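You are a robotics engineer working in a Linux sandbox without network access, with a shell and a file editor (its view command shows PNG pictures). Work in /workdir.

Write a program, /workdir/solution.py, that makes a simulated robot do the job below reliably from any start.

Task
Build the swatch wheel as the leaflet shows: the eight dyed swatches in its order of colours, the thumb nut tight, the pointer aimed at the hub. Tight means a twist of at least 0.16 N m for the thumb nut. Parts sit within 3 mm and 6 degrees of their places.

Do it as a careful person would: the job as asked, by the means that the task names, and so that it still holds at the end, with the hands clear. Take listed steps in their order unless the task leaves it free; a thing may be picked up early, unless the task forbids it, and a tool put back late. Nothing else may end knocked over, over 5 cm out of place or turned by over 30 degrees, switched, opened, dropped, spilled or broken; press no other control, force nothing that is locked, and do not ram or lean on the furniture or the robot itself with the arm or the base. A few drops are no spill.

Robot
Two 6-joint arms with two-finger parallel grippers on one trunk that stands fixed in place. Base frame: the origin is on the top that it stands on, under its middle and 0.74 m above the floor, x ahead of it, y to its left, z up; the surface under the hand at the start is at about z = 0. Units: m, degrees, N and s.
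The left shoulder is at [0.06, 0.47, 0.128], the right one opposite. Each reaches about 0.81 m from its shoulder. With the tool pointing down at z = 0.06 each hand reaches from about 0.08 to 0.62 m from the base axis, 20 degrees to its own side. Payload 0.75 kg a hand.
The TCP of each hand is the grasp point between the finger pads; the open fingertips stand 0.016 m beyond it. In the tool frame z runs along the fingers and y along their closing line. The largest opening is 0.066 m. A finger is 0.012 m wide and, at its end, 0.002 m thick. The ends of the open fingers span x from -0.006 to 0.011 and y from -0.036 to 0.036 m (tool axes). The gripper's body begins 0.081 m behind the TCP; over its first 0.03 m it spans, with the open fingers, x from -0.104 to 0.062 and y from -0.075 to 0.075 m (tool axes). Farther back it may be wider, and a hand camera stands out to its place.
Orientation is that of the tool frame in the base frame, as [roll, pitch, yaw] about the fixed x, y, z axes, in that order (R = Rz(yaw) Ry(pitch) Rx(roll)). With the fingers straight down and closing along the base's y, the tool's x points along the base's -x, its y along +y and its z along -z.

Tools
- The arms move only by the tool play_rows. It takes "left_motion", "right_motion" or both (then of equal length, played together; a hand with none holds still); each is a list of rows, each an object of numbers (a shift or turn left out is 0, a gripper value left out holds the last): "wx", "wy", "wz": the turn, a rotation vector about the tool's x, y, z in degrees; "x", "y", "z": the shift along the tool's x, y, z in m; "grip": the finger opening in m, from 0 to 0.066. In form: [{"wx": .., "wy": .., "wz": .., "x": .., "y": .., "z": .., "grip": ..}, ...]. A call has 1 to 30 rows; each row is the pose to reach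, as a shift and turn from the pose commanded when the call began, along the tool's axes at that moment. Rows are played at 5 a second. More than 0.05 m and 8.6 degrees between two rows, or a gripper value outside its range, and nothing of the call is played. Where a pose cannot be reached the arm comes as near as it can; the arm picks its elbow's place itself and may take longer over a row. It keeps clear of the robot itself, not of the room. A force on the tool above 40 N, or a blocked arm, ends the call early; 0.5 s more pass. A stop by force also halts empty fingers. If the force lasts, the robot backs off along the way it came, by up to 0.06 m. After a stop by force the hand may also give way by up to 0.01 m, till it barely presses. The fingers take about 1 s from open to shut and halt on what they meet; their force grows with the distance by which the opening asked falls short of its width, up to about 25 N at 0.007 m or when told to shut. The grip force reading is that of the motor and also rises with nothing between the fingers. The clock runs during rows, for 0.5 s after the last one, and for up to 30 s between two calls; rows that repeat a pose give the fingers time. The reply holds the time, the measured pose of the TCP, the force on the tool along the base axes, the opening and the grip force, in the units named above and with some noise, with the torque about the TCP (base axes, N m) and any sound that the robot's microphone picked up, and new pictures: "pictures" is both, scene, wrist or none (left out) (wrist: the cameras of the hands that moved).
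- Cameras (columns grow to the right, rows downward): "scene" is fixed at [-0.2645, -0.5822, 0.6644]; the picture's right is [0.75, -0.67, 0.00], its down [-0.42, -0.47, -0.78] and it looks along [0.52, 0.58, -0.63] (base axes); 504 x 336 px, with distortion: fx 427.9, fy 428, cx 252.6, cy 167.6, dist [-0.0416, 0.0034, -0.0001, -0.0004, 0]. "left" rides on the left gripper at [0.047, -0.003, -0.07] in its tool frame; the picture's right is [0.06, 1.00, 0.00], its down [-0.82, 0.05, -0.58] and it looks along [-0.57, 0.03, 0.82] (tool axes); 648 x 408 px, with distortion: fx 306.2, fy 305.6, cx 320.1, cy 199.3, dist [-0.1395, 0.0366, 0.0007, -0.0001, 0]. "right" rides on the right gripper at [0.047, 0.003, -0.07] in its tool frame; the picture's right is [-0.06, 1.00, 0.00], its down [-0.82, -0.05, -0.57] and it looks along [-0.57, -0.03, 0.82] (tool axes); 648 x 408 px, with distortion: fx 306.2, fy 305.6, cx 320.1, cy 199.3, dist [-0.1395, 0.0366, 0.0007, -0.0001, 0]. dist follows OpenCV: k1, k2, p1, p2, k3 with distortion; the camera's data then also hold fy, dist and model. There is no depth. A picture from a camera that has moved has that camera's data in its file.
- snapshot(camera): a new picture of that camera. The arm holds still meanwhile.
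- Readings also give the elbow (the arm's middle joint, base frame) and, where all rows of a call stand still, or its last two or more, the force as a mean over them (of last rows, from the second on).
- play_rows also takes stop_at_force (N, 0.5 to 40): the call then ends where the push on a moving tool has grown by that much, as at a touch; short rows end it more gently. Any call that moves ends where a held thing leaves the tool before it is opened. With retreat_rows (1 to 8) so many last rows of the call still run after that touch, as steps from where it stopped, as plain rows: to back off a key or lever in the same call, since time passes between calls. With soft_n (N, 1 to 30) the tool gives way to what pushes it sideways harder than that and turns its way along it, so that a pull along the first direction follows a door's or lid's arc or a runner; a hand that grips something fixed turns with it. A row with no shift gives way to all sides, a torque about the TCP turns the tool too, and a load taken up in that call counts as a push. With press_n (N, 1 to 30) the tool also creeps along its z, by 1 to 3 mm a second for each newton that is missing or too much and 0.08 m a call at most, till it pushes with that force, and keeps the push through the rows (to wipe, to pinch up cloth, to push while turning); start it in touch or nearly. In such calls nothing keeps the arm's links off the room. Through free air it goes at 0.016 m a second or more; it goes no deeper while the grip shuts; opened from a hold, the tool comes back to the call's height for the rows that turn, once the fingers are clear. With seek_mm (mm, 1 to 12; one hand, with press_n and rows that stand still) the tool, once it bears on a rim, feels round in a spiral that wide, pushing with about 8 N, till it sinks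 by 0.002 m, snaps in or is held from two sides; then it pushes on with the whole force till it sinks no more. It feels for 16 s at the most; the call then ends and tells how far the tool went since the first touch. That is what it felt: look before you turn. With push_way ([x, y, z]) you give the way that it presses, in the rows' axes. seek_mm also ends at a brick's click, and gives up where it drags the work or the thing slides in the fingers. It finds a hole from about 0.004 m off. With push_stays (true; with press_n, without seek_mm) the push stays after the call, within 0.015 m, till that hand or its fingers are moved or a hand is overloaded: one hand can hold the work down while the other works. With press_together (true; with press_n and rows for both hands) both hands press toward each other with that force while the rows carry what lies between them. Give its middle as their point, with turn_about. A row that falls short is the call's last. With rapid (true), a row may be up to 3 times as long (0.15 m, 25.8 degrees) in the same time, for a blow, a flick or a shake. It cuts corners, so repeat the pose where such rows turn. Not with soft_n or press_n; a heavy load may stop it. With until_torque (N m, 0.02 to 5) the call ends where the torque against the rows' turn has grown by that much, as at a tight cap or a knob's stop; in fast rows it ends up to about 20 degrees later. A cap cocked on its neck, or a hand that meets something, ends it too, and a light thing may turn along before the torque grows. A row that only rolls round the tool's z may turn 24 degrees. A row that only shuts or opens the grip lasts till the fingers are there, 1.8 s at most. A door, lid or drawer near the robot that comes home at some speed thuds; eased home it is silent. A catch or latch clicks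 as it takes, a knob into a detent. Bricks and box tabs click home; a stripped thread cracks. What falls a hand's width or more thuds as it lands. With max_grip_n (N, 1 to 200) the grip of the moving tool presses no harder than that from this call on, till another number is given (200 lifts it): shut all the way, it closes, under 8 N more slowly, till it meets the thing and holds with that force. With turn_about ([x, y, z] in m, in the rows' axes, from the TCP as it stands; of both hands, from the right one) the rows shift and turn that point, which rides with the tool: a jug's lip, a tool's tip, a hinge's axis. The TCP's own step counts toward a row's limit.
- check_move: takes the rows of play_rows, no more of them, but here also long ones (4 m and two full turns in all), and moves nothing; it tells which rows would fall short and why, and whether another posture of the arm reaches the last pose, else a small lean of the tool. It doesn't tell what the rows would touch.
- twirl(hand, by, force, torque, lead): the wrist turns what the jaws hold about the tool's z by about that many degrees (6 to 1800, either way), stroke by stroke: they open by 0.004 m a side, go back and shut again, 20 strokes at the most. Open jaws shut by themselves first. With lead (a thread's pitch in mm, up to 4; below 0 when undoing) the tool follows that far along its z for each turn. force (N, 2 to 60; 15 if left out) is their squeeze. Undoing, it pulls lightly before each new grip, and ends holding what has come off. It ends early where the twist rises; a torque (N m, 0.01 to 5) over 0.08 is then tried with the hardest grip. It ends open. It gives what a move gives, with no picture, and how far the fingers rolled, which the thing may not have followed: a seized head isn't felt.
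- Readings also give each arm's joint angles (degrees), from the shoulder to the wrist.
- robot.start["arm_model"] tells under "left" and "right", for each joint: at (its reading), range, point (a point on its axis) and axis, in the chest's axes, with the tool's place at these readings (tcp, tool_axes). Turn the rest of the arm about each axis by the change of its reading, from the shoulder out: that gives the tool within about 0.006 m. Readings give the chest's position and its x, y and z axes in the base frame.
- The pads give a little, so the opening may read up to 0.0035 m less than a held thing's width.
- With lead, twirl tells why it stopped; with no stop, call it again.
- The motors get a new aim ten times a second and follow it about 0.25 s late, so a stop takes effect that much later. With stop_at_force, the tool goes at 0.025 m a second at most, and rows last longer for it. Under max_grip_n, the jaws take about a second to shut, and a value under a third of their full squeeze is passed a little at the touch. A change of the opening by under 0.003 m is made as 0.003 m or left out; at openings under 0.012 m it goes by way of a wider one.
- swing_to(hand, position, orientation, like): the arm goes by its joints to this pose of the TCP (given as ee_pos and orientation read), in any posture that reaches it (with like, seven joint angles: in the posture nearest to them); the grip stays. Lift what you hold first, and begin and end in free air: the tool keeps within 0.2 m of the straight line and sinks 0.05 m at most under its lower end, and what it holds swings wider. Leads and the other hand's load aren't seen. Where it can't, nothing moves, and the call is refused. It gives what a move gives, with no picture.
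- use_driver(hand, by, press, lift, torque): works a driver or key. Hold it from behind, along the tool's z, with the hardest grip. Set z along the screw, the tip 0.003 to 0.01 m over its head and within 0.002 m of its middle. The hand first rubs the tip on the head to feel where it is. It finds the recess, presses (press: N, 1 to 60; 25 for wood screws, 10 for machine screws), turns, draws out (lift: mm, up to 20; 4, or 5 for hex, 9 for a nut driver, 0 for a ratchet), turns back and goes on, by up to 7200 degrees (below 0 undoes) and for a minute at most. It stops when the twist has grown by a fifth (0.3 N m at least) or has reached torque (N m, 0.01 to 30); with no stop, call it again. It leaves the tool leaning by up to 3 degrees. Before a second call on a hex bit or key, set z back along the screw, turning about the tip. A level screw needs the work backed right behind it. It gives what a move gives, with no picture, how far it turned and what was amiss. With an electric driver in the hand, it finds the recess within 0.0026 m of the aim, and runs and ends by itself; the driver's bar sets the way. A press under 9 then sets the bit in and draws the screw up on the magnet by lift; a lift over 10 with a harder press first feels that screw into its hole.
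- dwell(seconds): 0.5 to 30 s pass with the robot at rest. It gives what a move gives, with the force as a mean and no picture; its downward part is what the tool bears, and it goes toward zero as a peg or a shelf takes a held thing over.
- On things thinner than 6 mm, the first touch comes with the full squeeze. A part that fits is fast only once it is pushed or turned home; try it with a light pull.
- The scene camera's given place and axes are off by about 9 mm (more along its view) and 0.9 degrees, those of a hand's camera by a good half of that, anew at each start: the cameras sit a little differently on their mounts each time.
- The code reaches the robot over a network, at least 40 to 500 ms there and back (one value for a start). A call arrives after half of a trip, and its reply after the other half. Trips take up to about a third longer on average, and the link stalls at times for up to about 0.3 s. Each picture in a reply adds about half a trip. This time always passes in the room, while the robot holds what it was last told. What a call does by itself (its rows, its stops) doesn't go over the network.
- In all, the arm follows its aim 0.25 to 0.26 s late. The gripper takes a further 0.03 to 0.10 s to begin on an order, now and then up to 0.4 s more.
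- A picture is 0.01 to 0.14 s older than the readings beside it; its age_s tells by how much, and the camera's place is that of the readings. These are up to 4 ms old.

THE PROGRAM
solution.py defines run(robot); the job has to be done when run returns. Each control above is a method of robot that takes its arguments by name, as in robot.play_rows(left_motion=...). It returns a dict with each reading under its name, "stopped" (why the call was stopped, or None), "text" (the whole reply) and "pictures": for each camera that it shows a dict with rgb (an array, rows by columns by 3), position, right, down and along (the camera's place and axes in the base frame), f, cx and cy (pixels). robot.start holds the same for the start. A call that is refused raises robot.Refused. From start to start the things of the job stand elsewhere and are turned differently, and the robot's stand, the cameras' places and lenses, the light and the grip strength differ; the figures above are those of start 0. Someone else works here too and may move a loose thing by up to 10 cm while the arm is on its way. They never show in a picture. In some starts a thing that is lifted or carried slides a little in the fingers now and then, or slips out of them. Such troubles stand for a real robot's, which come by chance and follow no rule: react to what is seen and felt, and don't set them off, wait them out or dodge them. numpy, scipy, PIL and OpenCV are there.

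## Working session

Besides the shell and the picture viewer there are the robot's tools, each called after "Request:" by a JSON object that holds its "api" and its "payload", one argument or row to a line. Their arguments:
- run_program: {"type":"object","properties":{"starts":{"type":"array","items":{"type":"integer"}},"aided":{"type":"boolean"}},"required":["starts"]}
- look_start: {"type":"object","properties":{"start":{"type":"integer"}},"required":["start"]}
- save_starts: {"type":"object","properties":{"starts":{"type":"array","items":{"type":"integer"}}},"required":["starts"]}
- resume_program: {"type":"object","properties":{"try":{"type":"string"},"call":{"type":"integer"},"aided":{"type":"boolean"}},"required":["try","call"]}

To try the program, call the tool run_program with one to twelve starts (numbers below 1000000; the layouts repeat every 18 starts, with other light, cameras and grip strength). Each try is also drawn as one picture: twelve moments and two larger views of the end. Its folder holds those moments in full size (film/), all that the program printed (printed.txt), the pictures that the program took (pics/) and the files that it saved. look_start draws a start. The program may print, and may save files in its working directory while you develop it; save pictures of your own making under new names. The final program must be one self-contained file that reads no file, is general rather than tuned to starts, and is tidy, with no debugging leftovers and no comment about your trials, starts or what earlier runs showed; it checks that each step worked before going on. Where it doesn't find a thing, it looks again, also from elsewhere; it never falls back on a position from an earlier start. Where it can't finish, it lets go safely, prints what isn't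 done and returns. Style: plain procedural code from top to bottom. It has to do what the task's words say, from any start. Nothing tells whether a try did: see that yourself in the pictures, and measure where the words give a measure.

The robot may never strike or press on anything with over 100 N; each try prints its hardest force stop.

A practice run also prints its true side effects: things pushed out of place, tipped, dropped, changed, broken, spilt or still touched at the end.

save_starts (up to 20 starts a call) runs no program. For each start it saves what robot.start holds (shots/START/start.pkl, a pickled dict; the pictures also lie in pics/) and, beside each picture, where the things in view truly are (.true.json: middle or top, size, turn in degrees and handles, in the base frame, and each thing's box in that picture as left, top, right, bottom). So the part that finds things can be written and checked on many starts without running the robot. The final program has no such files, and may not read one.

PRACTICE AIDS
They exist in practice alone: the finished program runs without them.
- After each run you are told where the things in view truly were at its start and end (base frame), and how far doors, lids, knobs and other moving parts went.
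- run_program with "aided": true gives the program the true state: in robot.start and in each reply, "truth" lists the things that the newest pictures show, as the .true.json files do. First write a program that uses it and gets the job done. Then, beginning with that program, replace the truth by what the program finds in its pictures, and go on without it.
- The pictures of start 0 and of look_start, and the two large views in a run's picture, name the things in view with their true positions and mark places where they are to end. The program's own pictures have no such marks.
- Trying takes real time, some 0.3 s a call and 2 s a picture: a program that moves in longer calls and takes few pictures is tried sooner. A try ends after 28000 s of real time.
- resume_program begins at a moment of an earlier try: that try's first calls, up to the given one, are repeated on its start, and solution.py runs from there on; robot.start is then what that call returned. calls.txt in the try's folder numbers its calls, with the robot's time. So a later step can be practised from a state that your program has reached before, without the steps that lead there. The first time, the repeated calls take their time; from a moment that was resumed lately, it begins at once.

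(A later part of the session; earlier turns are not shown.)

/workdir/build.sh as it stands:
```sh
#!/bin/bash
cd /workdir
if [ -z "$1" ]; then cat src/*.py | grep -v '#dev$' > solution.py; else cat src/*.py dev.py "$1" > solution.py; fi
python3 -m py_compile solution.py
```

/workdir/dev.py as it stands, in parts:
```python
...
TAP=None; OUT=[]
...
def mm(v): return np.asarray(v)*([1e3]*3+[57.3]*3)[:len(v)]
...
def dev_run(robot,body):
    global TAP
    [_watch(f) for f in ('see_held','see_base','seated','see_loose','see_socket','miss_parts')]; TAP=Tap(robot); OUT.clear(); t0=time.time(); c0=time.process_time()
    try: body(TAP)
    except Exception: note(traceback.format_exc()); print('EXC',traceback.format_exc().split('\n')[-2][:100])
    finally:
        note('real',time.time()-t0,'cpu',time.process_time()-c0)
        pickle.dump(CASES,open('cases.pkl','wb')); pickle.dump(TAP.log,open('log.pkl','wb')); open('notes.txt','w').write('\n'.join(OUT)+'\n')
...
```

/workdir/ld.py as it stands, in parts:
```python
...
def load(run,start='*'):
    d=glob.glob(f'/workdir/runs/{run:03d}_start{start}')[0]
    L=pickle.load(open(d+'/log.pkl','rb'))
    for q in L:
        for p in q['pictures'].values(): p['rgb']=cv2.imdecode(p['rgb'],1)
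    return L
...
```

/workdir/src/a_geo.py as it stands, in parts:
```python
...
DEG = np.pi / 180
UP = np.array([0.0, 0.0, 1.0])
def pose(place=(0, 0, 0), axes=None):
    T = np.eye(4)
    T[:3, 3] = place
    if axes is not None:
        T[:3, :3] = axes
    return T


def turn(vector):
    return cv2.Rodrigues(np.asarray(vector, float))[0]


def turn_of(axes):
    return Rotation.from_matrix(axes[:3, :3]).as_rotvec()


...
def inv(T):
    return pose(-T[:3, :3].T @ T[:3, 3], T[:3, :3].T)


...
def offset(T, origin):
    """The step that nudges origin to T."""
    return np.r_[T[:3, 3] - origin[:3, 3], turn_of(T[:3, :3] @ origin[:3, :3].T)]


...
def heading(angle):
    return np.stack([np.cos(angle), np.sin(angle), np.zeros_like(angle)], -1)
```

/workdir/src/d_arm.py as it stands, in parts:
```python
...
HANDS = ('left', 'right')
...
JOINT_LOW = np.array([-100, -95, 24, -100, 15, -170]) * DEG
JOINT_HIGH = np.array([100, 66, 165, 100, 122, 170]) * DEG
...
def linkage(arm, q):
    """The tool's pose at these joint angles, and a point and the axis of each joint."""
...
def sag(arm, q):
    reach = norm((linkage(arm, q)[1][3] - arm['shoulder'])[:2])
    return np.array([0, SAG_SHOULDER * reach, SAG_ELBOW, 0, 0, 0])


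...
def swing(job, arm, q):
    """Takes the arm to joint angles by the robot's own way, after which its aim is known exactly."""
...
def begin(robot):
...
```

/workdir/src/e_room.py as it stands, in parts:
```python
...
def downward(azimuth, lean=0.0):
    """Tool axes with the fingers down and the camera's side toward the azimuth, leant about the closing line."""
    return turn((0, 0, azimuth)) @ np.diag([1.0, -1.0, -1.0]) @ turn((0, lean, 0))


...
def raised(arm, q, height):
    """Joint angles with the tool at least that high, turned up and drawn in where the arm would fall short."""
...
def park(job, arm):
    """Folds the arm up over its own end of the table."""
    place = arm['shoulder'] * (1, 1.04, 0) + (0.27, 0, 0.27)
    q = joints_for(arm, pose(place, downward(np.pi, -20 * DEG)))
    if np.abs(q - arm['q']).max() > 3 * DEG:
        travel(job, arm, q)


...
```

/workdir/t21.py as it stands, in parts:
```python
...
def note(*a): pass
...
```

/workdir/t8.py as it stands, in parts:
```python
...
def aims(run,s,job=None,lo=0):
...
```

```bash
cd /workdir; for s in 1 3 6 7 10 16; do echo == $s; grep -E 'twist' runs/021_start$s/notes.txt | tail -9 | awk '{printf "%s:%s ", $4,$5} END {print " idle",$6}'; grep -E 'truth nut' runs/021_start$s/notes.txt | tail -1| cut -c1-250; done; cat runs/021_start1/printed.txt | tail -5; ls runs/021_start1
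```

```text
== 1
159.50:0.02 160.11:0.03 -125.57:0.21 -121.63:0.12 -117.36:-0.09 -109.21:0.19 -105.13:0.23 -101.63:0.29 -97.61:0.32  idle 0.06
[423 815s]    truth nut ([0.284, 0.021, 0.107], 144.0, 0, [0.098, 0.115]) 
== 3
159.75:-0.04 159.62:0.02 159.79:0.04 159.40:0.06 159.73:0.07 159.52:0.00 -122.11:0.25 -118.02:0.33  idle 0.08
[483 887s]    truth nut ([0.335, 0.071, 0.107], -98.0, 0, [0.098, 0.115]) 
== 6
159.28:0.07 159.06:0.07 159.68:0.03 159.38:0.08 159.74:0.09 159.70:0.09 -127.77:0.21 -123.73:0.27 -119.93:0.27  idle 0.05
[471 909s]    truth nut ([0.273, 0.061, 0.107], 146.0, 0, [0.098, 0.115]) 
== 7
159.70:0.05 159.67:0.04 159.28:0.01 159.06:0.00 159.52:0.02 -125.66:0.19 -121.59:0.19 -117.37:0.07 -97.75:0.41  idle 0.09
[421 901s]    truth nut ([0.328, 0.08, 0.107], -120.0, 0, [0.098, 0.115]) 
== 10
159.53:0.05 159.49:0.07 159.28:0.01 159.61:0.04 159.75:0.01 159.56:0.04 -119.78:0.28 -115.85:0.31  idle 0.07
[420 880s]    truth nut ([0.285, 0.021, 0.107], -143.0, 0, [0.098, 0.115]) 
== 16
159.45:-0.01 159.86:0.02 159.45:0.04 159.82:-0.02 159.17:0.08 159.38:0.03 -126.67:0.18 -122.67:0.24 -118.99:0.28  idle 0.08
[438 829s]    truth nut ([0.334, 0.071, 0.107], 8.0, 0, [0.098, 0.115]) 
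The swatch wheel is built.
calls.txt
cases.pkl
ck_blue.pkl
ck_collar.pkl
ck_cover.pkl
ck_green.pkl
ck_nut.pkl
ck_orange.pkl
ck_pink.pkl
ck_pointer.pkl
ck_purple.pkl
ck_red.pkl
ck_spacer.pkl
ck_survey.pkl
ck_teal.pkl
ck_wheel.pkl
ck_yellow.pkl
film
film.png
log.pkl
notes.txt
pics
printed.txt
solution.py
```

```bash
cd /workdir; cat > x8.py <<'E'
def body(robot):
    job = begin(robot)
    for hand in HANDS:
        swing(job, job[hand], raised(job[hand], np.clip(job[hand]['q'], JOINT_LOW, JOINT_HIGH), 0.24))
    park(job, job['left'])
    arm = job['right']
    back = inv(linkage(arm, arm['aim'])[0])
    import re
    for az in (0, 30, 65):
      for z in (0.02, 0.06):
        for lean in (-20, 0, 20, 40):
          for roll in (0, 90, 170):
            if (az!=30 or z>0.03) and roll: continue
            rows=[]; rs=np.arange(0.26,0.05,-0.0075)
            for r in rs:
                axes = turn(-lean*DEG * np.cross(heading(az*DEG), UP)) @ downward(az*DEG + np.pi + roll*DEG)
                T = pose(arm['shoulder']*(1,1,0) + r*heading(az*DEG) + z*UP, axes)
                step = back @ T
                rows.append(dict(zip(('x', 'y', 'z', 'wx', 'wy', 'wz'), map(float, np.r_[step[:3, 3], turn_of(step) / DEG]))))
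            t = TAP.r.check_move(right_motion=rows)['text']
            note(az, z, lean, roll, t[:400])
def run(robot): dev_run(robot, body)
E
./build.sh x8.py
```

```text
(no output)
```

Request:
{"api": "run_program", "payload": {
  "starts": [6],
  "aided": true
}}

```text
start 6: the program ran to its end; ended at 7 s after 35 calls; force stops 0; side effects: none; picture: runs/022_start6/film.png
truly, at the start (base frame, m): wheel stand middle [0.276, 0.091, 0.057], turned 88.0 degrees; bearing collar middle [0.138, 0.08, 0.01], turned -100.0 degrees; ribbed wheel middle [0.291, 0.377, 0.021], turned 129.0 degrees; red swatch middle [0.291, -0.32, 0.018], turned -7.0 degrees; orange swatch middle [0.176, -0.167, 0.018], turned 123.0 degrees; yellow swatch middle [0.434, -0.297, 0.018], turned 66.0 degrees; green swatch middle [0.197, -0.404, 0.018], turned 95.0 degrees; teal swatch middle [0.305, -0.175, 0.018], turned 175.0 degrees; blue swatch middle [0.415, -0.163, 0.018], turned -127.0 degrees; purple swatch middle [0.176, -0.273, 0.018], turned 14.0 degrees; pink swatch middle [0.316, -0.416, 0.018], turned 120.0 degrees; hub cover middle [0.41, 0.16, 0.018], turned -90.0 degrees; hub spacer middle [0.406, -0.092, 0.014], turned -126.0 degrees; pointer post middle [0.371, -0.449, 0.007], turned -27.0 degrees; thumb nut middle [0.41, -0.009, 0.018], turned 51.0 degrees; swatch board middle [0.315, 0.01, 0.005], turned -90.0 degrees
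truly, at the end (base frame, m): wheel stand middle [0.276, 0.091, 0.057], turned 88.0 degrees; bearing collar middle [0.138, 0.08, 0.01], turned -100.0 degrees; ribbed wheel middle [0.291, 0.377, 0.021], turned 129.0 degrees; red swatch middle [0.291, -0.32, 0.018], turned -7.0 degrees; orange swatch middle [0.176, -0.167, 0.018], turned 123.0 degrees; yellow swatch middle [0.434, -0.297, 0.018], turned 66.0 degrees; green swatch middle [0.197, -0.404, 0.018], turned 95.0 degrees; teal swatch middle [0.305, -0.175, 0.018], turned 175.0 degrees; blue swatch middle [0.415, -0.163, 0.018], turned -127.0 degrees; purple swatch middle [0.176, -0.273, 0.018], turned 14.0 degrees; pink swatch middle [0.316, -0.416, 0.018], turned 120.0 degrees; hub cover middle [0.41, 0.16, 0.018], turned -90.0 degrees; hub spacer middle [0.406, -0.092, 0.014], turned -126.0 degrees; pointer post middle [0.371, -0.449, 0.007], turned -27.0 degrees; thumb nut middle [0.41, -0.009, 0.018], turned 51.0 degrees; swatch board middle [0.315, 0.01, 0.005], turned -90.0 degrees
```

```bash
cd /workdir; cut -c1-260 runs/022_start6/notes.txt | sed 's/right hand//'
```

```text
[3 4s] 0 0.02 -20 0  would fall short: row 10, 11, 12, 13, 14, 15, 16, 17, 18, 19, 20, 21, 22, 23, 24, 25, 26, 27, 28, 29 (row 10: the arm would meet the robot's body; short by 0.004 m and 0.0 degrees; no clear posture reaches the last pose from here
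[3 4s] 0 0.02 0 0  would fall short: row 18, 19, 20, 21, 22, 23, 24, 25, 26, 27, 28, 29 (row 18: the arm would meet the robot's body; short by 0.006 m and 0.0 degrees; no clear posture reaches the last pose from here)
[3 4s] 0 0.02 20 0  would fall short: row 21, 22, 23, 24, 25, 26, 27, 28, 29 (row 21: the arm would meet the robot's body; short by 0.011 m and 0.0 degrees; no clear posture reaches the last pose from here)
[3 4s] 0 0.02 40 0  would fall short: row 21, 22, 23, 24, 25, 26, 27, 28, 29 (row 21: the arm would meet the robot's body; short by 0.007 m and 0.0 degrees; no clear posture reaches the last pose from here)
[3 4s] 0 0.06 -20 0  would fall short: row 18, 19, 20, 21, 22, 23, 24, 25, 26, 27, 28, 29 (row 18: the arm would meet the robot's body; short by 0.007 m and 0.0 degrees; no clear posture reaches the last pose from here)
[3 4s] 0 0.06 0 0  would fall short: row 20, 21, 22, 23, 24, 25, 26, 27, 28, 29 (row 20: the arm would meet the robot's body; short by 0.009 m and 0.0 degrees; no clear posture reaches the last pose from here)
[3 4s] 0 0.06 20 0  would fall short: row 20, 21, 22, 23, 24, 25, 26, 27, 28, 29 (row 20: the arm would meet the robot's body; short by 0.008 m and 0.0 degrees; no clear posture reaches the last pose from here)
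[3 4s] 0 0.06 40 0  would fall short: row 19, 20, 21, 22, 23, 24, 25, 26, 27, 28, 29 (row 19: the arm would meet the robot's body; short by 0.005 m and 0.0 degrees; no clear posture reaches the last pose from here)
[3 4s] 30 0.02 -20 0  would fall short: row 9, 10, 11, 12, 13, 14, 15, 16, 17, 18, 19, 20, 21, 22, 23, 24, 25, 26, 27, 28, 29 (row 9: the arm would meet the robot's body; short by 0.005 m and 0.0 degrees; no clear posture reaches the last pose from h
[3 4s] 30 0.02 -20 90  would fall short: row 7, 8, 9, 10, 11, 12, 13, 14, 15, 16, 17, 18, 19, 20, 21, 22, 23, 24, 25, 26, 27, 28, 29 (row 7: the arm would meet the robot's body; short by 0.005 m and 0.0 degrees; no clear posture reaches the last pose
[3 4s] 30 0.02 -20 170  would fall short: row 1, 2, 3, 4, 5, 6, 7, 8, 9, 10, 11, 12, 13, 14, 15, 16, 17, 18, 19, 20, 21, 22, 23, 24, 25, 26, 27, 28, 29 (row 1: joint 6 at its end (1 is at the shoulder); short by 0.016 m and 9.0 degrees; no clear post
[3 4s] 30 0.02 0 0  would fall short: row 18, 19, 20, 21, 22, 23, 24, 25, 26, 27, 28, 29 (row 18: the arm would meet the robot's body; short by 0.004 m and 0.0 degrees; no clear posture reaches the last pose from here)
[3 4s] 30 0.02 0 90  would fall short: row 13, 14, 15, 16, 17, 18, 19, 20, 21, 22, 23, 24, 25, 26, 27, 28, 29 (row 13: the arm would meet the robot's body; short by 0.008 m and 0.0 degrees; no clear posture reaches the last pose from here)
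[3 4s] 30 0.02 0 170  would fall short: row 1, 2, 3, 4, 5, 6, 7, 8, 9, 10, 11, 12, 13, 14, 15, 16, 17, 18, 19, 20, 21, 22, 23, 24, 25, 26, 27, 28, 29 (row 1: joint 6 at its end (1 is at the shoulder); short by 0.027 m and 14.0 degrees; no clear postu
[3 4s] 30 0.02 20 0  would fall short: row 21, 22, 23, 24, 25, 26, 27, 28, 29 (row 21: the arm would meet the robot's body; short by 0.011 m and 0.0 degrees; no clear posture reaches the last pose from here)
[3 4s] 30 0.02 20 90  would fall short: row 15, 16, 17, 18, 19, 20, 21, 22, 23, 24, 25, 26, 27, 28, 29 (row 15: the arm would meet the robot's body; short by 0.005 m and 0.0 degrees; no clear posture reaches the last pose from here)
[3 4s] 30 0.02 20 170  would fall short: row 1, 2, 3, 4, 5, 6, 7, 8, 9, 10, 11, 12, 13, 14, 15, 16, 17, 18, 19, 20, 21, 22, 23, 24, 25, 26, 27, 28, 29 (row 1: joint 6 at its end (1 is at the shoulder); short by 0.032 m and 17.0 degrees; no clear post
[3 4s] 30 0.02 40 0  would fall short: row 21, 22, 23, 24, 25, 26, 27, 28, 29 (row 21: the arm would meet the robot's body; short by 0.007 m and 0.0 degrees; no clear posture reaches the last pose from here)
[3 4s] 30 0.02 40 90  would fall short: row 16, 17, 18, 19, 20, 21, 22, 23, 24, 25, 26, 27, 28, 29 (row 16: the arm would meet the robot's body; short by 0.006 m and 0.0 degrees; no clear posture reaches the last pose from here)
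[3 4s] 30 0.02 40 170  would fall short: row 1, 2, 3, 4, 5, 6, 7, 8, 9, 10, 11, 12, 13, 14, 15, 16, 17, 18, 19, 20, 21, 22, 23, 24, 25, 26, 27, 28, 29 (row 1: joint 6 at its end (1 is at the shoulder); short by 0.033 m and 17.0 degrees; no clear post
[3 4s] 30 0.06 -20 0  would fall short: row 18, 19, 20, 21, 22, 23, 24, 25, 26, 27, 28, 29 (row 18: the arm would meet the robot's body; short by 0.007 m and 0.0 degrees; no clear posture reaches the last pose from here)
[3 4s] 30 0.06 0 0  would fall short: row 20, 21, 22, 23, 24, 25, 26, 27, 28, 29 (row 20: the arm would meet the robot's body; short by 0.008 m and 0.0 degrees; no clear posture reaches the last pose from here)
[3 4s] 30 0.06 20 0  would fall short: row 20, 21, 22, 23, 24, 25, 26, 27, 28, 29 (row 20: the arm would meet the robot's body; short by 0.009 m and 0.0 degrees; no clear posture reaches the last pose from here)
[3 4s] 30 0.06 40 0  would fall short: row 19, 20, 21, 22, 23, 24, 25, 26, 27, 28, 29 (row 19: the arm would meet the robot's body; short by 0.005 m and 0.0 degrees; no clear posture reaches the last pose from here)
[3 4s] 65 0.02 -20 0  would fall short: row 10, 11, 12, 13, 14, 15, 16, 17, 18, 19, 20, 21, 22, 23, 24, 25, 26, 27, 28, 29 (row 10: the arm would meet the robot's body; short by 0.004 m and 0.0 degrees; no clear posture reaches the last pose from her
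[3 4s] 65 0.02 0 0  would fall short: row 18, 19, 20, 21, 22, 23, 24, 25, 26, 27, 28, 29 (row 18: the arm would meet the robot's body; short by 0.005 m and 0.0 degrees; no clear posture reaches the last pose from here)
[3 4s] 65 0.02 20 0  would fall short: row 21, 22, 23, 24, 25, 26, 27, 28, 29 (row 21: the arm would meet the robot's body; short by 0.01 m and 0.0 degrees; no clear posture reaches the last pose from here)
[3 4s] 65 0.02 40 0  would fall short: row 21, 22, 23, 24, 25, 26, 27, 28, 29 (row 21: the arm would meet the robot's body; short by 0.007 m and 0.0 degrees; no clear posture reaches the last pose from here)
[3 4s] 65 0.06 -20 0  would fall short: row 18, 19, 20, 21, 22, 23, 24, 25, 26, 27, 28, 29 (row 18: the arm would meet the robot's body; short by 0.006 m and 0.0 degrees; no clear posture reaches the last pose from here)
[3 4s] 65 0.06 0 0  would fall short: row 20, 21, 22, 23, 24, 25, 26, 27, 28, 29 (row 20: the arm would meet the robot's body; short by 0.009 m and 0.0 degrees; no clear posture reaches the last pose from here)
[3 4s] 65 0.06 20 0  would fall short: row 20, 21, 22, 23, 24, 25, 26, 27, 28, 29 (row 20: the arm would meet the robot's body; short by 0.009 m and 0.0 degrees; no clear posture reaches the last pose from here)
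[3 4s] 65 0.06 40 0  would fall short: row 19, 20, 21, 22, 23, 24, 25, 26, 27, 28, 29 (row 19: the arm would meet the robot's body; short by 0.005 m and 0.0 degrees; no clear posture reaches the last pose from here)
[3 4s] real 17.48 cpu 0.19
```

```bash
cd /workdir; cat t8.py; for s in 1 3 6 7 10 16; do echo $s; grep ' lower ' runs/021_start$s/notes.txt | sed 's/[][]/ /g' | awk '{n++; x+=$4; y+=$5; z+=$6; if(n%25==0){printf "  (%s: %.1f %.1f %.1f)", $1, x/25,y/25,z/25; x=y=z=0}} END {print ""}'; done
```

```text
exec(open('off.py').read())
def aims(run,s,job=None,lo=0):
    L=load(run,s); job=job or begin(Fake(L[0])); out=[]
    A={h:linkage(job[h],job[h]['aim'])[0] for h in HANDS if 'aim' in job[h]}
    for i,q in enumerate(L):
        n,kw=q['call']
        if n=='swing_to': h=kw['hand']; A[h]=pose(kw['position'],Rotation.from_euler('xyz',kw['orientation'],degrees=True).as_matrix())
        elif n=='play_rows':
            h=[k for k in kw if k.endswith('_motion')][0][:-7]; R=[A[h]]+[A[h]@pose((r['x'],r['y'],r['z']),turn(np.array([r['wx'],r['wy'],r['wz']])*DEG)) for r in kw[h+'_motion']]
            before=job[h]['q']; take_in(job,q); A[h]=R[-1]; a=[joints_of(job[h],T) for T in R]
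            out.append(dict(i=i,h=h,aim=a[-1],aims=np.array(a),q=job[h]['q'],before=before,arm=job[h],gap=job[h]['gap'],f=q[h+'_force']))
        if 'left_ee_pos' in q: take_in(job,q)
    return out
if __name__=='__main__':
    for o in aims(9,0):
        if o['i']>52: print(o['i'],'moved',(o['q']-o['before'])/DEG,'res',(o['q']-o['aim']-sag(o['arm'],o['q']))/DEG)
1
  (151: 0.4 0.4 -0.2)  (267: 0.1 0.5 0.7)
3
  (153: 0.2 -0.2 0.3)  (295: 0.6 0.1 0.5)  (408: 0.1 0.1 0.2)
6
  (157: -0.0 0.3 0.5)  (291: 0.3 -0.0 0.6)  (407: 0.1 0.2 0.7)
7
  (151: -0.1 0.0 -0.2)  (283: -0.0 -0.5 0.1)  (436: 0.1 0.0 -0.2)
10
  (171: -0.1 0.1 0.3)  (293: 0.2 0.2 0.7)  (470: 1.0 0.1 0.2)  (606: 1.8 -0.1 0.7)
16
  (152: -0.2 0.2 0.4)  (288: 0.1 -0.3 0.5)  (453: 0.4 0.1 0.2)
```

```bash
cd /workdir; cat > t28.py <<'E'
exec(open('t8.py').read().split("if __name__")[0])
s=int(sys.argv[2])
O=[o for o in aims(int(sys.argv[1]),s) if o['h']=='right']
for o in O:
    if o['i']>=int(sys.argv[3]) and o['i']<=int(sys.argv[4]): print(o['i'],'q',(o['q']/DEG).round(0),'moved',(o['q']-o['before'])/DEG,'res',(o['q']-o['aim']-sag(o['arm'],o['q']))/DEG)
E
python3 t28.py 21 3 484 582 | cut -c1-190 | awk 'NR%2==0' | head -50
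```

```text
488 q [ -12.   34.   86.   38.   80. -125.] moved [-0.14  2.52  0.44  0.56 -2.2  -1.83] res [ 0.29 -0.52 -0.8  -0.42 -0.16  0.24]
490 q [ -12.   36.   86.   39.   78. -126.] moved [-0.03  1.7   0.49  0.45 -2.33 -1.52] res [ 0.29 -0.47 -0.79 -0.21 -0.28  0.36]
492 q [ -12.   36.   86.   38.   79. -126.] moved [-0.07  0.19 -0.17  0.1   0.36 -0.08] res [-0.07 -0.64 -0.17  0.1  -0.19 -0.08]
494 q [ -12.   37.   85.   38.   79. -126.] moved [-0.01  0.43 -0.34 -0.03 -0.01  0.09] res [-0.01 -0.3  -0.34 -0.03 -0.01  0.09]
496 q [ -12.   37.   86.   39.   79. -126.] moved [ 0.02 -0.24  0.52  0.33 -1.02 -0.89] res [ 0.02  1.02 -1.51 -0.24  0.39  0.78]
498 q [ -12.   37.   86.   39.   78. -126.] moved [ 0.01 -0.19  0.59  0.38 -1.28 -0.23] res [ 0.01  0.83 -1.3  -0.28  0.09  0.68]
500 q [ -12.   36.   85.   38.   80. -125.] moved [ 0.04 -0.24 -0.26  0.25  0.65 -0.02] res [ 0.07 -0.27 -0.51  0.27  0.48  0.25]
503 q [ 49.  16. 107. -45.  82. -53.] moved [ 60.66 -17.56  23.6  -82.65  -2.03  69.01] res [-0.5   0.51 -1.06  0.49  0.04 -0.74]
506 q [ 49.  20. 108. -46.  79. -49.] moved [-0.    0.69 -0.81  0.36  0.75 -1.28] res [-0.   -0.14 -0.81  0.36  0.12 -0.44]
508 q [ 50.  20. 109. -46.  78. -47.] moved [ 0.   -0.01  0.04 -0.01 -0.02  0.29] res [-0.42  0.6  -1.61  0.37  0.42 -0.6 ]
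511 q [ 25.  -7. 103.   1.  84.   1.] moved [-24.83 -22.85  -2.43  46.05   1.28  53.81] res [ 0.27  0.86 -1.06 -0.14  0.01 -0.04]
515 q [ 24.  41.  58.   3. 106.   3.] moved [  7.55  34.   -28.12   1.25  19.75 119.13] res [-0.2  -0.12 -1.12  0.01  0.14 -0.11]
518 q [ 24.  40.  64.   3. 101.   2.] moved [ 0.02 -0.06 -0.25 -0.28  0.72  0.  ] res [ 0.02 -0.06 -0.25  0.07 -0.28  0.  ]
520 q [ 24.  40.  62.   3. 102.   2.] moved [-0.01  0.14 -0.97  0.01  1.13  0.04] res [-0.01  0.13 -0.97  0.01  0.49  0.04]
522 q [ 24.  40.  63.   3. 102.   2.] moved [ 0.02 -0.01 -0.83 -0.37  1.55  0.02] res [ 0.02 -0.01 -0.83  0.09  0.39  0.02]
524 q [ 24.  40.  64.   3. 101.   2.] moved [ 0.01 -0.08 -0.26 -0.02  0.85 -0.05] res [ 0.01 -0.08 -0.26 -0.02 -0.07 -0.05]
526 q [ 23.  39.  61.   3. 104.   2.] moved [-0.14 -1.07 -4.07  0.19  5.93  0.11] res [ 0.14  1.66 -1.17 -0.1   0.3  -0.23]
531 q [ 25.  -1. 101.   1.  80.   1.] moved [ 30.36  28.18 -10.3   -1.74   1.61   5.8 ] res [-0.34 -0.14 -0.95 -0.04 -0.18 -0.42]
535 q [23. 38. 67.  4. 97.  1.] moved [-0.13 -0.76  6.16  0.98 -6.79 -0.78] res [ 0.4   1.28 -1.3   0.02  0.27  0.64]
537 q [23. 39. 68.  4. 95.  1.] moved [-0.12  0.54  1.01  0.45 -2.64 -0.41] res [ 0.28 -0.09 -1.89  0.09  0.79  0.34]
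539 q [23. 39. 68.  4. 95.  1.] moved [-0.11 -0.44  1.03  0.31 -2.   -0.01] res [ 0.17  1.43 -1.76 -0.1   0.5  -0.01]
541 q [23. 39. 68.  4. 95.  1.] moved [ 0.04 -0.28  0.55 -0.17 -1.28  0.03] res [ 0.04  1.5  -1.77  0.14  0.51  0.03]
543 q [23. 40. 68.  4. 96.  1.] moved [-0.01  0.03 -0.31 -0.    0.08 -0.  ] res [-0.01  1.05 -0.31 -0.    0.08 -0.  ]
545 q [23. 39. 69.  4. 95.  1.] moved [ 0.01 -0.07  0.07 -0.02  0.7  -0.04] res [ 0.01 -0.07  0.07 -0.02 -0.19 -0.04]
547 q [ 23.  38.  63.   4. 102.   1.] moved [-0.03 -0.87 -5.65 -0.02  6.82  0.21] res [-0.01  1.81 -1.26 -0.05  0.55 -0.3 ]
551 q [ 45.  20. 102. -39.  75. 122.] moved [ 0.75  3.01  3.03 -1.72 -4.03  4.67] res [-0.28 -0.16 -1.34  0.36  0.4  -0.77]
553 q [ 45.  20. 102. -39.  74. 123.] moved [ 0.    0.04  0.61 -0.26 -0.91  0.93] res [-0.34  0.7  -1.63  0.42  0.47 -0.78]
555 q [ 45.  17.  99. -38.  79. 119.] moved [-0.03 -3.12 -3.98  1.16  5.57 -4.72] res [ 0.01  1.05 -0.57 -0.02  0.31 -0.11]
558 q [ 26.  12.  98.   1.  71. -92.] moved [ 0.06  2.45  7.52  0.05 -9.98  0.06] res [-0.06 -0.13 -1.33 -0.18  0.35  0.48]
562 q [25. 11. 98.  1. 71. 87.] moved [ -0.43  13.73   0.06   0.07 -14.    85.96] res [-0.05 -0.34 -0.96 -0.13  0.13 -0.27]
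565 q [ 26.  13. 100.   1.  67.  88.] moved [-0.03  0.03 -0.15  0.07  1.12  0.04] res [-0.03  0.03 -0.15  0.07 -0.05  0.04]
567 q [ 26.  15. 102.   1.  65.  88.] moved [-0.02  0.52 -0.13  0.05  0.91 -0.05] res [-0.02 -0.18 -0.13  0.05 -0.07 -0.05]
569 q [ 26.  15. 102.   1.  65.  88.] moved [ 0.03 -0.03 -0.04 -0.1  -0.13  0.08] res [ 0.01  0.62 -0.16  0.01  0.03  0.11]
572 q [ 52.  28.  63.   3.  89. -17.] moved [  26.2    15.61  -33.67    1.55   17.03 -105.  ] res [-0.49 -0.03 -0.73  0.06  0.62  0.25]
575 q [ 56.  32.  68.   3.  80. -32.] moved [ 0.01  0.77  1.03  0.04 -1.68  0.33] res [-0.33  0.03 -1.33 -0.19  0.33 -0.3 ]
577 q [ 56.  33.  66.   3.  82. -32.] moved [ 0.01  0.78 -0.51  0.14  0.64  0.01] res [ 0.01 -0.18 -0.51 -0.34  0.33  0.01]
579 q [ 56.  32.  69.   3.  79. -32.] moved [-0.05  0.07  0.09  0.15  0.16  0.02] res [-0.31  0.56 -1.61  0.01  0.96 -0.3 ]
581 q [ 56.  33.  69.   3.  79. -33.] moved [ 0.    0.64  0.22  0.05 -0.37  0.07] res [-0.29  1.38 -1.58  0.09  0.75 -0.41]
```

```bash
cd /workdir; cat > t28.py <<'E'
exec(open('t8.py').read().split("if __name__")[0])
for s in map(int,sys.argv[2:]):
  A=aims(int(sys.argv[1]),s)
  for h in HANDS:
    O=[o for o in A if o['h']==h]
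    for part in np.array_split(np.arange(len(O)),3):
        R=np.array([(O[k]['q']-O[k]['aim']-sag(O[k]['arm'],O[k]['q']))/DEG for k in part])
        # last direction of aim
        D=[]
        for k in part:
            a=O[k]['aims']; d=a[-1]-a[max(0,len(a)-4)]; D.append(np.sign(d)*(np.abs(d)>2*DEG))
        D=np.array(D)
        up=np.array([np.median(R[D[:,j]>0,j]) for j in range(6)]); dn=np.array([np.median(R[D[:,j]<0,j]) for j in range(6)])
        print(s,h,O[part[0]]['i'],'bias',(up+dn)/2,'fric',(dn-up)/2)
E
python3 t28.py 21 1 3 6 7 10 16 2>/dev/null
```

```text
1 left 4 bias [ 0.01 -0.17  0.16   nan -0.09  0.11] fric [0.18 0.36 0.62  nan 0.22 0.29]
1 left 276 bias [ 0.05 -0.15  0.02   nan  0.24  0.12] fric [-0.03  0.33  0.68   nan  0.05  0.32]
1 left 364 bias [-0.11   nan  0.62   nan   nan  0.07] fric [0.15  nan 1.12  nan  nan 0.44]
1 right 3 bias [ 0.13 -0.14  0.03   nan -0.05  0.04] fric [0.11 0.35 0.49  nan 0.13 0.25]
1 right 133 bias [ 0.32 -0.   -0.18   nan  0.03  0.02] fric [0.2  0.51 0.42  nan 0.14 0.11]
1 right 239 bias [ 0.22 -0.28  0.08   nan  0.03  0.14] fric [0.11 0.35 0.43  nan 0.08 0.19]
3 left 4 bias [-0.14 -0.26  0.01   nan -0.   -0.  ] fric [0.23 0.48 0.51  nan 0.08 0.34]
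3 left 294 bias [-0.03 -0.09 -0.03   nan  0.14  0.02] fric [0.22 0.44 0.3   nan 0.06 0.36]
3 left 407 bias [ 0.1  -0.26  0.9    nan -0.56 -0.02] fric [0.09 0.27 1.31  nan 0.84 0.44]
3 right 3 bias [-0.02  0.01 -0.06   nan  0.03 -0.01] fric [0.09 0.46 0.63  nan 0.13 0.31]
3 right 205 bias [ 0.23 -0.09 -0.29   nan  0.17 -0.19] fric [0.03 0.39 0.33  nan 0.07 0.17]
3 right 489 bias [-0.03  0.14 -1.03  0.18  0.3  -0.21] fric [0.39 0.28 0.24 0.36 0.01 0.46]
6 left 4 bias [-0.03 -0.14  0.07   nan -0.01  0.06] fric [0.06 0.36 0.48  nan 0.08 0.25]
6 left 309 bias [-0.17 -0.03  0.04   nan  0.   -0.08] fric [0.44 0.65 0.48  nan 0.02 0.46]
6 left 417 bias [-0.01 -0.15  0.24   nan -0.11 -0.08] fric [0.05 0.36 0.6   nan 0.17 0.44]
6 right 3 bias [ 0.14 -0.17  0.02   nan  0.07 -0.06] fric [0.08 0.33 0.46  nan 0.12 0.29]
6 right 189 bias [ 0.04 -0.04  0.08   nan  0.03 -0.09] fric [-0.02  0.51  0.39   nan  0.15  0.55]
6 right 351 bias [-0.01 -0.06  0.28  0.03 -0.13 -0.02] fric [-0.01  0.53  0.58  0.1   0.16  0.24]
7 left 4 bias [-0.06 -0.01  0.11   nan -0.16  0.06] fric [0.11 0.47 0.58  nan 0.08 0.39]
7 left 224 bias [-0.02   nan  0.17   nan -0.23  0.09] fric [0.1   nan 0.45  nan 0.07 0.41]
7 left 365 bias [  nan   nan  1.05   nan   nan -0.01] fric [ nan  nan 1.26  nan  nan 0.51]
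7 right 3 bias [ 0.13 -0.15  0.26   nan -0.14  0.04] fric [0.14 0.43 0.62  nan 0.12 0.29]
7 right 194 bias [  nan -0.19  0.18   nan  0.04  0.04] fric [ nan 0.49 0.5   nan 0.09 0.14]
7 right 429 bias [  nan -0.07   nan -0.27  0.01 -0.07] fric [ nan 0.59  nan 0.29 0.04 0.25]
10 left 4 bias [-0.   -0.13 -0.     nan -0.12 -0.01] fric [0.03 0.33 0.57  nan 0.11 0.42]
10 left 196 bias [-0.19   nan  0.16   nan  0.01 -0.06] fric [0.17  nan 0.74  nan 0.26 0.42]
10 left 362 bias [-0.13   nan  1.07   nan   nan  0.04] fric [-0.05   nan  1.22   nan   nan  0.45]
10 right 3 bias [ 0.21 -0.15  0.14   nan  0.07  0.03] fric [0.18 0.59 0.5   nan 0.08 0.34]
10 right 230 bias [ 0.09  0.2  -0.18 -0.15  0.01  0.11] fric [0.43 0.48 0.62 0.44 0.07 0.44]
10 right 497 bias [ 0.18  0.14 -0.41 -0.22  0.06  0.16] fric [0.46 0.65 0.45 0.38 0.08 0.41]
16 left 4 bias [ 0.07 -0.02  0.1    nan -0.01  0.  ] fric [0.05 0.52 0.36  nan 0.07 0.37]
16 left 152 bias [-0.07 -0.25 -0.02   nan  0.12 -0.03] fric [0.17 0.34 0.46  nan 0.11 0.26]
16 left 373 bias [-0.03  0.    0.52   nan -1.03 -0.  ] fric [0.17 0.27 1.03  nan 1.23 0.46]
16 right 3 bias [ 0.11 -0.09  0.08   nan -0.06  0.01] fric [0.06 0.33 0.48  nan 0.17 0.31]
16 right 187 bias [  nan -0.08  0.32   nan -0.14 -0.1 ] fric [ nan 0.66 0.6   nan 0.11 0.34]
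16 right 318 bias [-0.21  0.12  0.06   nan -0.03 -0.1 ] fric [0.17 0.55 0.5   nan 0.09 0.28]
```

```bash
cd /workdir; cat > t29.py <<'E'
exec(open('t8.py').read().split("if __name__")[0])
s=int(sys.argv[2]); h=sys.argv[3]
O=[o for o in aims(int(sys.argv[1]),s) if o['h']==h]
for part in np.array_split(np.arange(len(O)),len(O)//10):
    E=[]
    for k in part:
        o=O[k]; E.append(mm(offset(linkage(o['arm'],o['q']-sag(o['arm'],o['q']))[0],linkage(o['arm'],o['aim'])[0])))
    R=np.array([(O[k]['q']-O[k]['aim']-sag(O[k]['arm'],O[k]['q']))/DEG for k in part])
    print(O[part[0]]['i'],'pose',np.mean(E,0).round(1),'joint',R.mean(0), 'q3',np.mean([O[k]['q'][2]/DEG for k in part]).round())
E
python3 t29.py 21 3 right; python3 t29.py 21 10 right | tail -22
```

```text
3 pose [-0.6 -0.1  0.5 -0.1  0.   0.1] joint [ 0.01 -0.12  0.06  0.02  0.13 -0.05] q3 74.0
48 pose [ 1.5  0.9  2.6  0.2 -0.2  0.1] joint [ 0.03 -0.14 -0.29  0.    0.12 -0.09] q3 100.0
121 pose [ 0.9 -0.1  1.1 -0.1 -0.1 -0.1] joint [-0.01  0.08 -0.39 -0.06  0.36  0.09] q3 56.0
134 pose [ 0.8 -0.2  2.7  0.2 -0.1  0. ] joint [-0.04 -0.2  -0.15 -0.09  0.12 -0.03] q3 61.0
147 pose [ 0.9  0.5  0.7  0.  -0.1  0.1] joint [-0.06 -0.05 -0.1  -0.08  0.08 -0.08] q3 91.0
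160 pose [ 1.   0.5  1.2  0.1 -0.   0. ] joint [-0.04  0.07 -0.3   0.04  0.09 -0.07] q3 64.0
183 pose [ 0.7  1.2 -1.   0.   0.   0.1] joint [ 0.06  0.32 -0.24 -0.02 -0.07 -0.04] q3 96.0
196 pose [ 0.4  0.3  2.2  0.1 -0.2  0. ] joint [ 0.03 -0.19 -0.09 -0.08  0.04  0.03] q3 67.0
209 pose [ 0.8  0.5  2.5  0.1 -0.2 -0. ] joint [-0.01 -0.12 -0.35  0.02  0.23 -0.02] q3 84.0
222 pose [ 1.3  0.1  0.1  0.  -0.1 -0. ] joint [-0.14  0.09 -0.26 -0.01  0.15 -0.15] q3 66.0
234 pose [ 1.5  0.3  2.1  0.2 -0.1  0. ] joint [-0.14  0.06 -0.56 -0.03  0.3  -0.18] q3 96.0
246 pose [ 0.3 -0.3 -5.4 -0.5  0.3  0. ] joint [-0.06  0.57 -0.04  0.05  0.05 -0.09] q3 57.0
257 pose [-0.1  0.1  1.1  0.  -0.   0.1] joint [ 0.   -0.08 -0.06  0.02  0.11 -0.13] q3 73.0
270 pose [-1.1  1.  -0.8 -0.2  0.1  0.1] joint [ 0.16  0.25 -0.36 -0.06  0.36  0.09] q3 59.0
280 pose [ 0.8  0.4  2.1  0.1 -0.2  0.2] joint [ 0.01 -0.14 -0.23 -0.09  0.2  -0.14] q3 86.0
313 pose [ 1.4  0.3  2.2 -0.1 -0.4  0. ] joint [ 0.09 -0.07 -0.36 -0.13  0.03  0.07] q3 69.0
490 pose [ 3.  -0.6  1.8 -0.2 -0.4 -0.2] joint [ 0.03 -0.01 -0.54 -0.07 -0.08  0.27] q3 86.0
500 pose [ 2.9  2.2  0.4  0.3  0.1 -0.2] joint [-0.13  0.43 -0.89  0.23  0.13 -0.27] q3 100.0
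515 pose [ 3.   1.6  1.   0.1 -0.3  0. ] joint [ 0.04  0.45 -1.1  -0.01  0.3   0.02] q3 63.0
526 pose [ 3.   1.8  0.8  0.1 -0.3  0. ] joint [ 0.04  0.53 -1.12  0.03  0.28  0.03] q3 74.0
541 pose [ 2.3  1.3 -1.   0.1  0.1  0. ] joint [-0.07  0.55 -0.83  0.11  0.2  -0.21] q3 78.0
553 pose [ 4.   1.7  3.7  0.2 -0.5 -0.1] joint [-0.06  0.18 -1.04 -0.04  0.23 -0.09] q3 99.0
567 pose [ 2.3  0.4  2.   0.1 -0.1 -0.1] joint [-0.14  0.22 -0.68 -0.1   0.32  0.  ] q3 80.0
579 pose [ 3.7  1.8  0.8 -0.  -0.1  0.1] joint [-0.06  0.69 -1.22 -0.09  0.45 -0.14] q3 80.0
232 pose [ 0.1  0.4 -0.6 -0.   0.1  0.2] joint [ 0.02  0.13 -0.09  0.03  0.04 -0.15] q3 89.0
246 pose [ 1.6  0.7  3.3  0.3 -0.3  0.2] joint [-0.07 -0.24 -0.29 -0.05  0.12 -0.28] q3 79.0
258 pose [ 0.8  0.2  3.   0.3 -0.2 -0. ] joint [-0.05 -0.25 -0.13 -0.05  0.04 -0.02] q3 87.0
270 pose [ 1.   0.2  0.7 -0.  -0.1  0. ] joint [ 0.    0.1  -0.3  -0.09  0.18 -0.01] q3 61.0
341 pose [ 0.8  1.  -0.7 -0.1 -0.1  0.3] joint [ 0.07  0.41 -0.57 -0.14  0.24 -0.24] q3 56.0
423 pose [ 2.3 -0.6  3.6 -0.2 -0.5  0.1] joint [-0.02 -0.24 -0.38 -0.33  0.13  0.04] q3 91.0
436 pose [ 3.5 -0.1  3.4 -0.3 -0.8 -0.1] joint [ 0.06 -0.3  -0.54 -0.29 -0.11  0.22] q3 99.0
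448 pose [ 2.8  0.3  3.2  0.  -0.5 -0.1] joint [-0.1  -0.28 -0.5  -0.07  0.03 -0.05] q3 103.0
460 pose [ 3.4 -0.1  2.3 -0.4 -0.7  0. ] joint [ 0.09 -0.16 -0.53 -0.25 -0.12  0.2 ] q3 111.0
473 pose [ 2.7  0.4  1.9  0.1 -0.4 -0.2] joint [-0.14 -0.09 -0.49 -0.03 -0.   -0.08] q3 113.0
485 pose [ 3.2 -0.5  2.8 -0.6 -0.9  0. ] joint [ 0.17 -0.39 -0.37 -0.25 -0.24  0.19] q3 117.0
498 pose [ 2.8  0.3  2.4  0.1 -0.5 -0.1] joint [-0.11 -0.25 -0.45  0.02 -0.07 -0.07] q3 118.0
510 pose [ 2.1 -0.4  1.6 -0.4 -0.5 -0. ] joint [ 0.11 -0.15 -0.34 -0.28 -0.04  0.35] q3 109.0
524 pose [ 2.6  0.6  2.6 -0.1 -0.4 -0.1] joint [-0.02 -0.14 -0.57 -0.16  0.04  0.09] q3 102.0
538 pose [ 1.8 -0.7  1.8 -0.2 -0.4  0. ] joint [-0.1  -0.23 -0.32 -0.26 -0.07 -0.03] q3 100.0
550 pose [ 2.3 -0.1  0.8 -0.3 -0.4 -0. ] joint [ 0.08  0.03 -0.36 -0.28 -0.27  0.2 ] q3 126.0
563 pose [ 2.5  0.5  2.3 -0.  -0.2 -0.1] joint [-0.06  0.01 -0.61 -0.17  0.18 -0.06] q3 118.0
579 pose [ 2.  -0.3  3.2 -0.2 -0.5 -0.1] joint [ 0.04 -0.28 -0.32 -0.44  0.23  0.38] q3 115.0
591 pose [ 1.8 -0.6  1.4 -0.4 -0.2  0.1] joint [ 0.09 -0.12 -0.39 -0.63 -0.01  0.55] q3 119.0
604 pose [ 2.5  0.   3.4  0.1 -0.4 -0.1] joint [-0.14 -0.21 -0.54 -0.13  0.19 -0.11] q3 113.0
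617 pose [ 1.5 -0.5  1.2 -0.3 -0.  -0.1] joint [-0.06  0.13 -0.45 -0.38  0.39  0.18] q3 105.0
629 pose [ 1.4  0.6  1.7 -0.1 -0.1  0.1] joint [ 0.02  0.13 -0.52 -0.19  0.42 -0.  ] q3 93.0
```

```bash
cd /workdir; python3 - <<'E'
from ld import *
L=load(21,10); last=None
for i,q in enumerate(L):
    if 'right_ee_pos' in q and 340<i<425:
        p=np.array(q['right_ee_pos'])
        if last is None or np.abs(p-last).max()>0.0005 or q['stopped']: print(i,q['call'][0],p,q['stopped'],[l for l in q['text'].split('\n') if 'command' in l])
        last=p
E
```

```text
341 play_rows [0.28   0.0258 0.1397] None []
343 play_rows [0.2808 0.0244 0.1259] None []
348 play_rows [0.2809 0.0253 0.1251] None []
349 play_rows [0.2799 0.024  0.1229] None []
350 play_rows [0.2794 0.023  0.1645] None []
352 play_rows [ 0.3361 -0.4867  0.2741] None []
353 play_rows [ 0.3358 -0.4869  0.2736] None []
415 play_rows [ 0.3348 -0.4876  0.2736] stopped in row 5 (left hand): the torque grew by the amount asked; the commanded pose is now the measured one ['stopped in row 5 (left hand): the torque grew by the amount asked; the commanded pose is now the measured one']
423 play_rows [ 0.524  -0.388   0.0601] None []
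```

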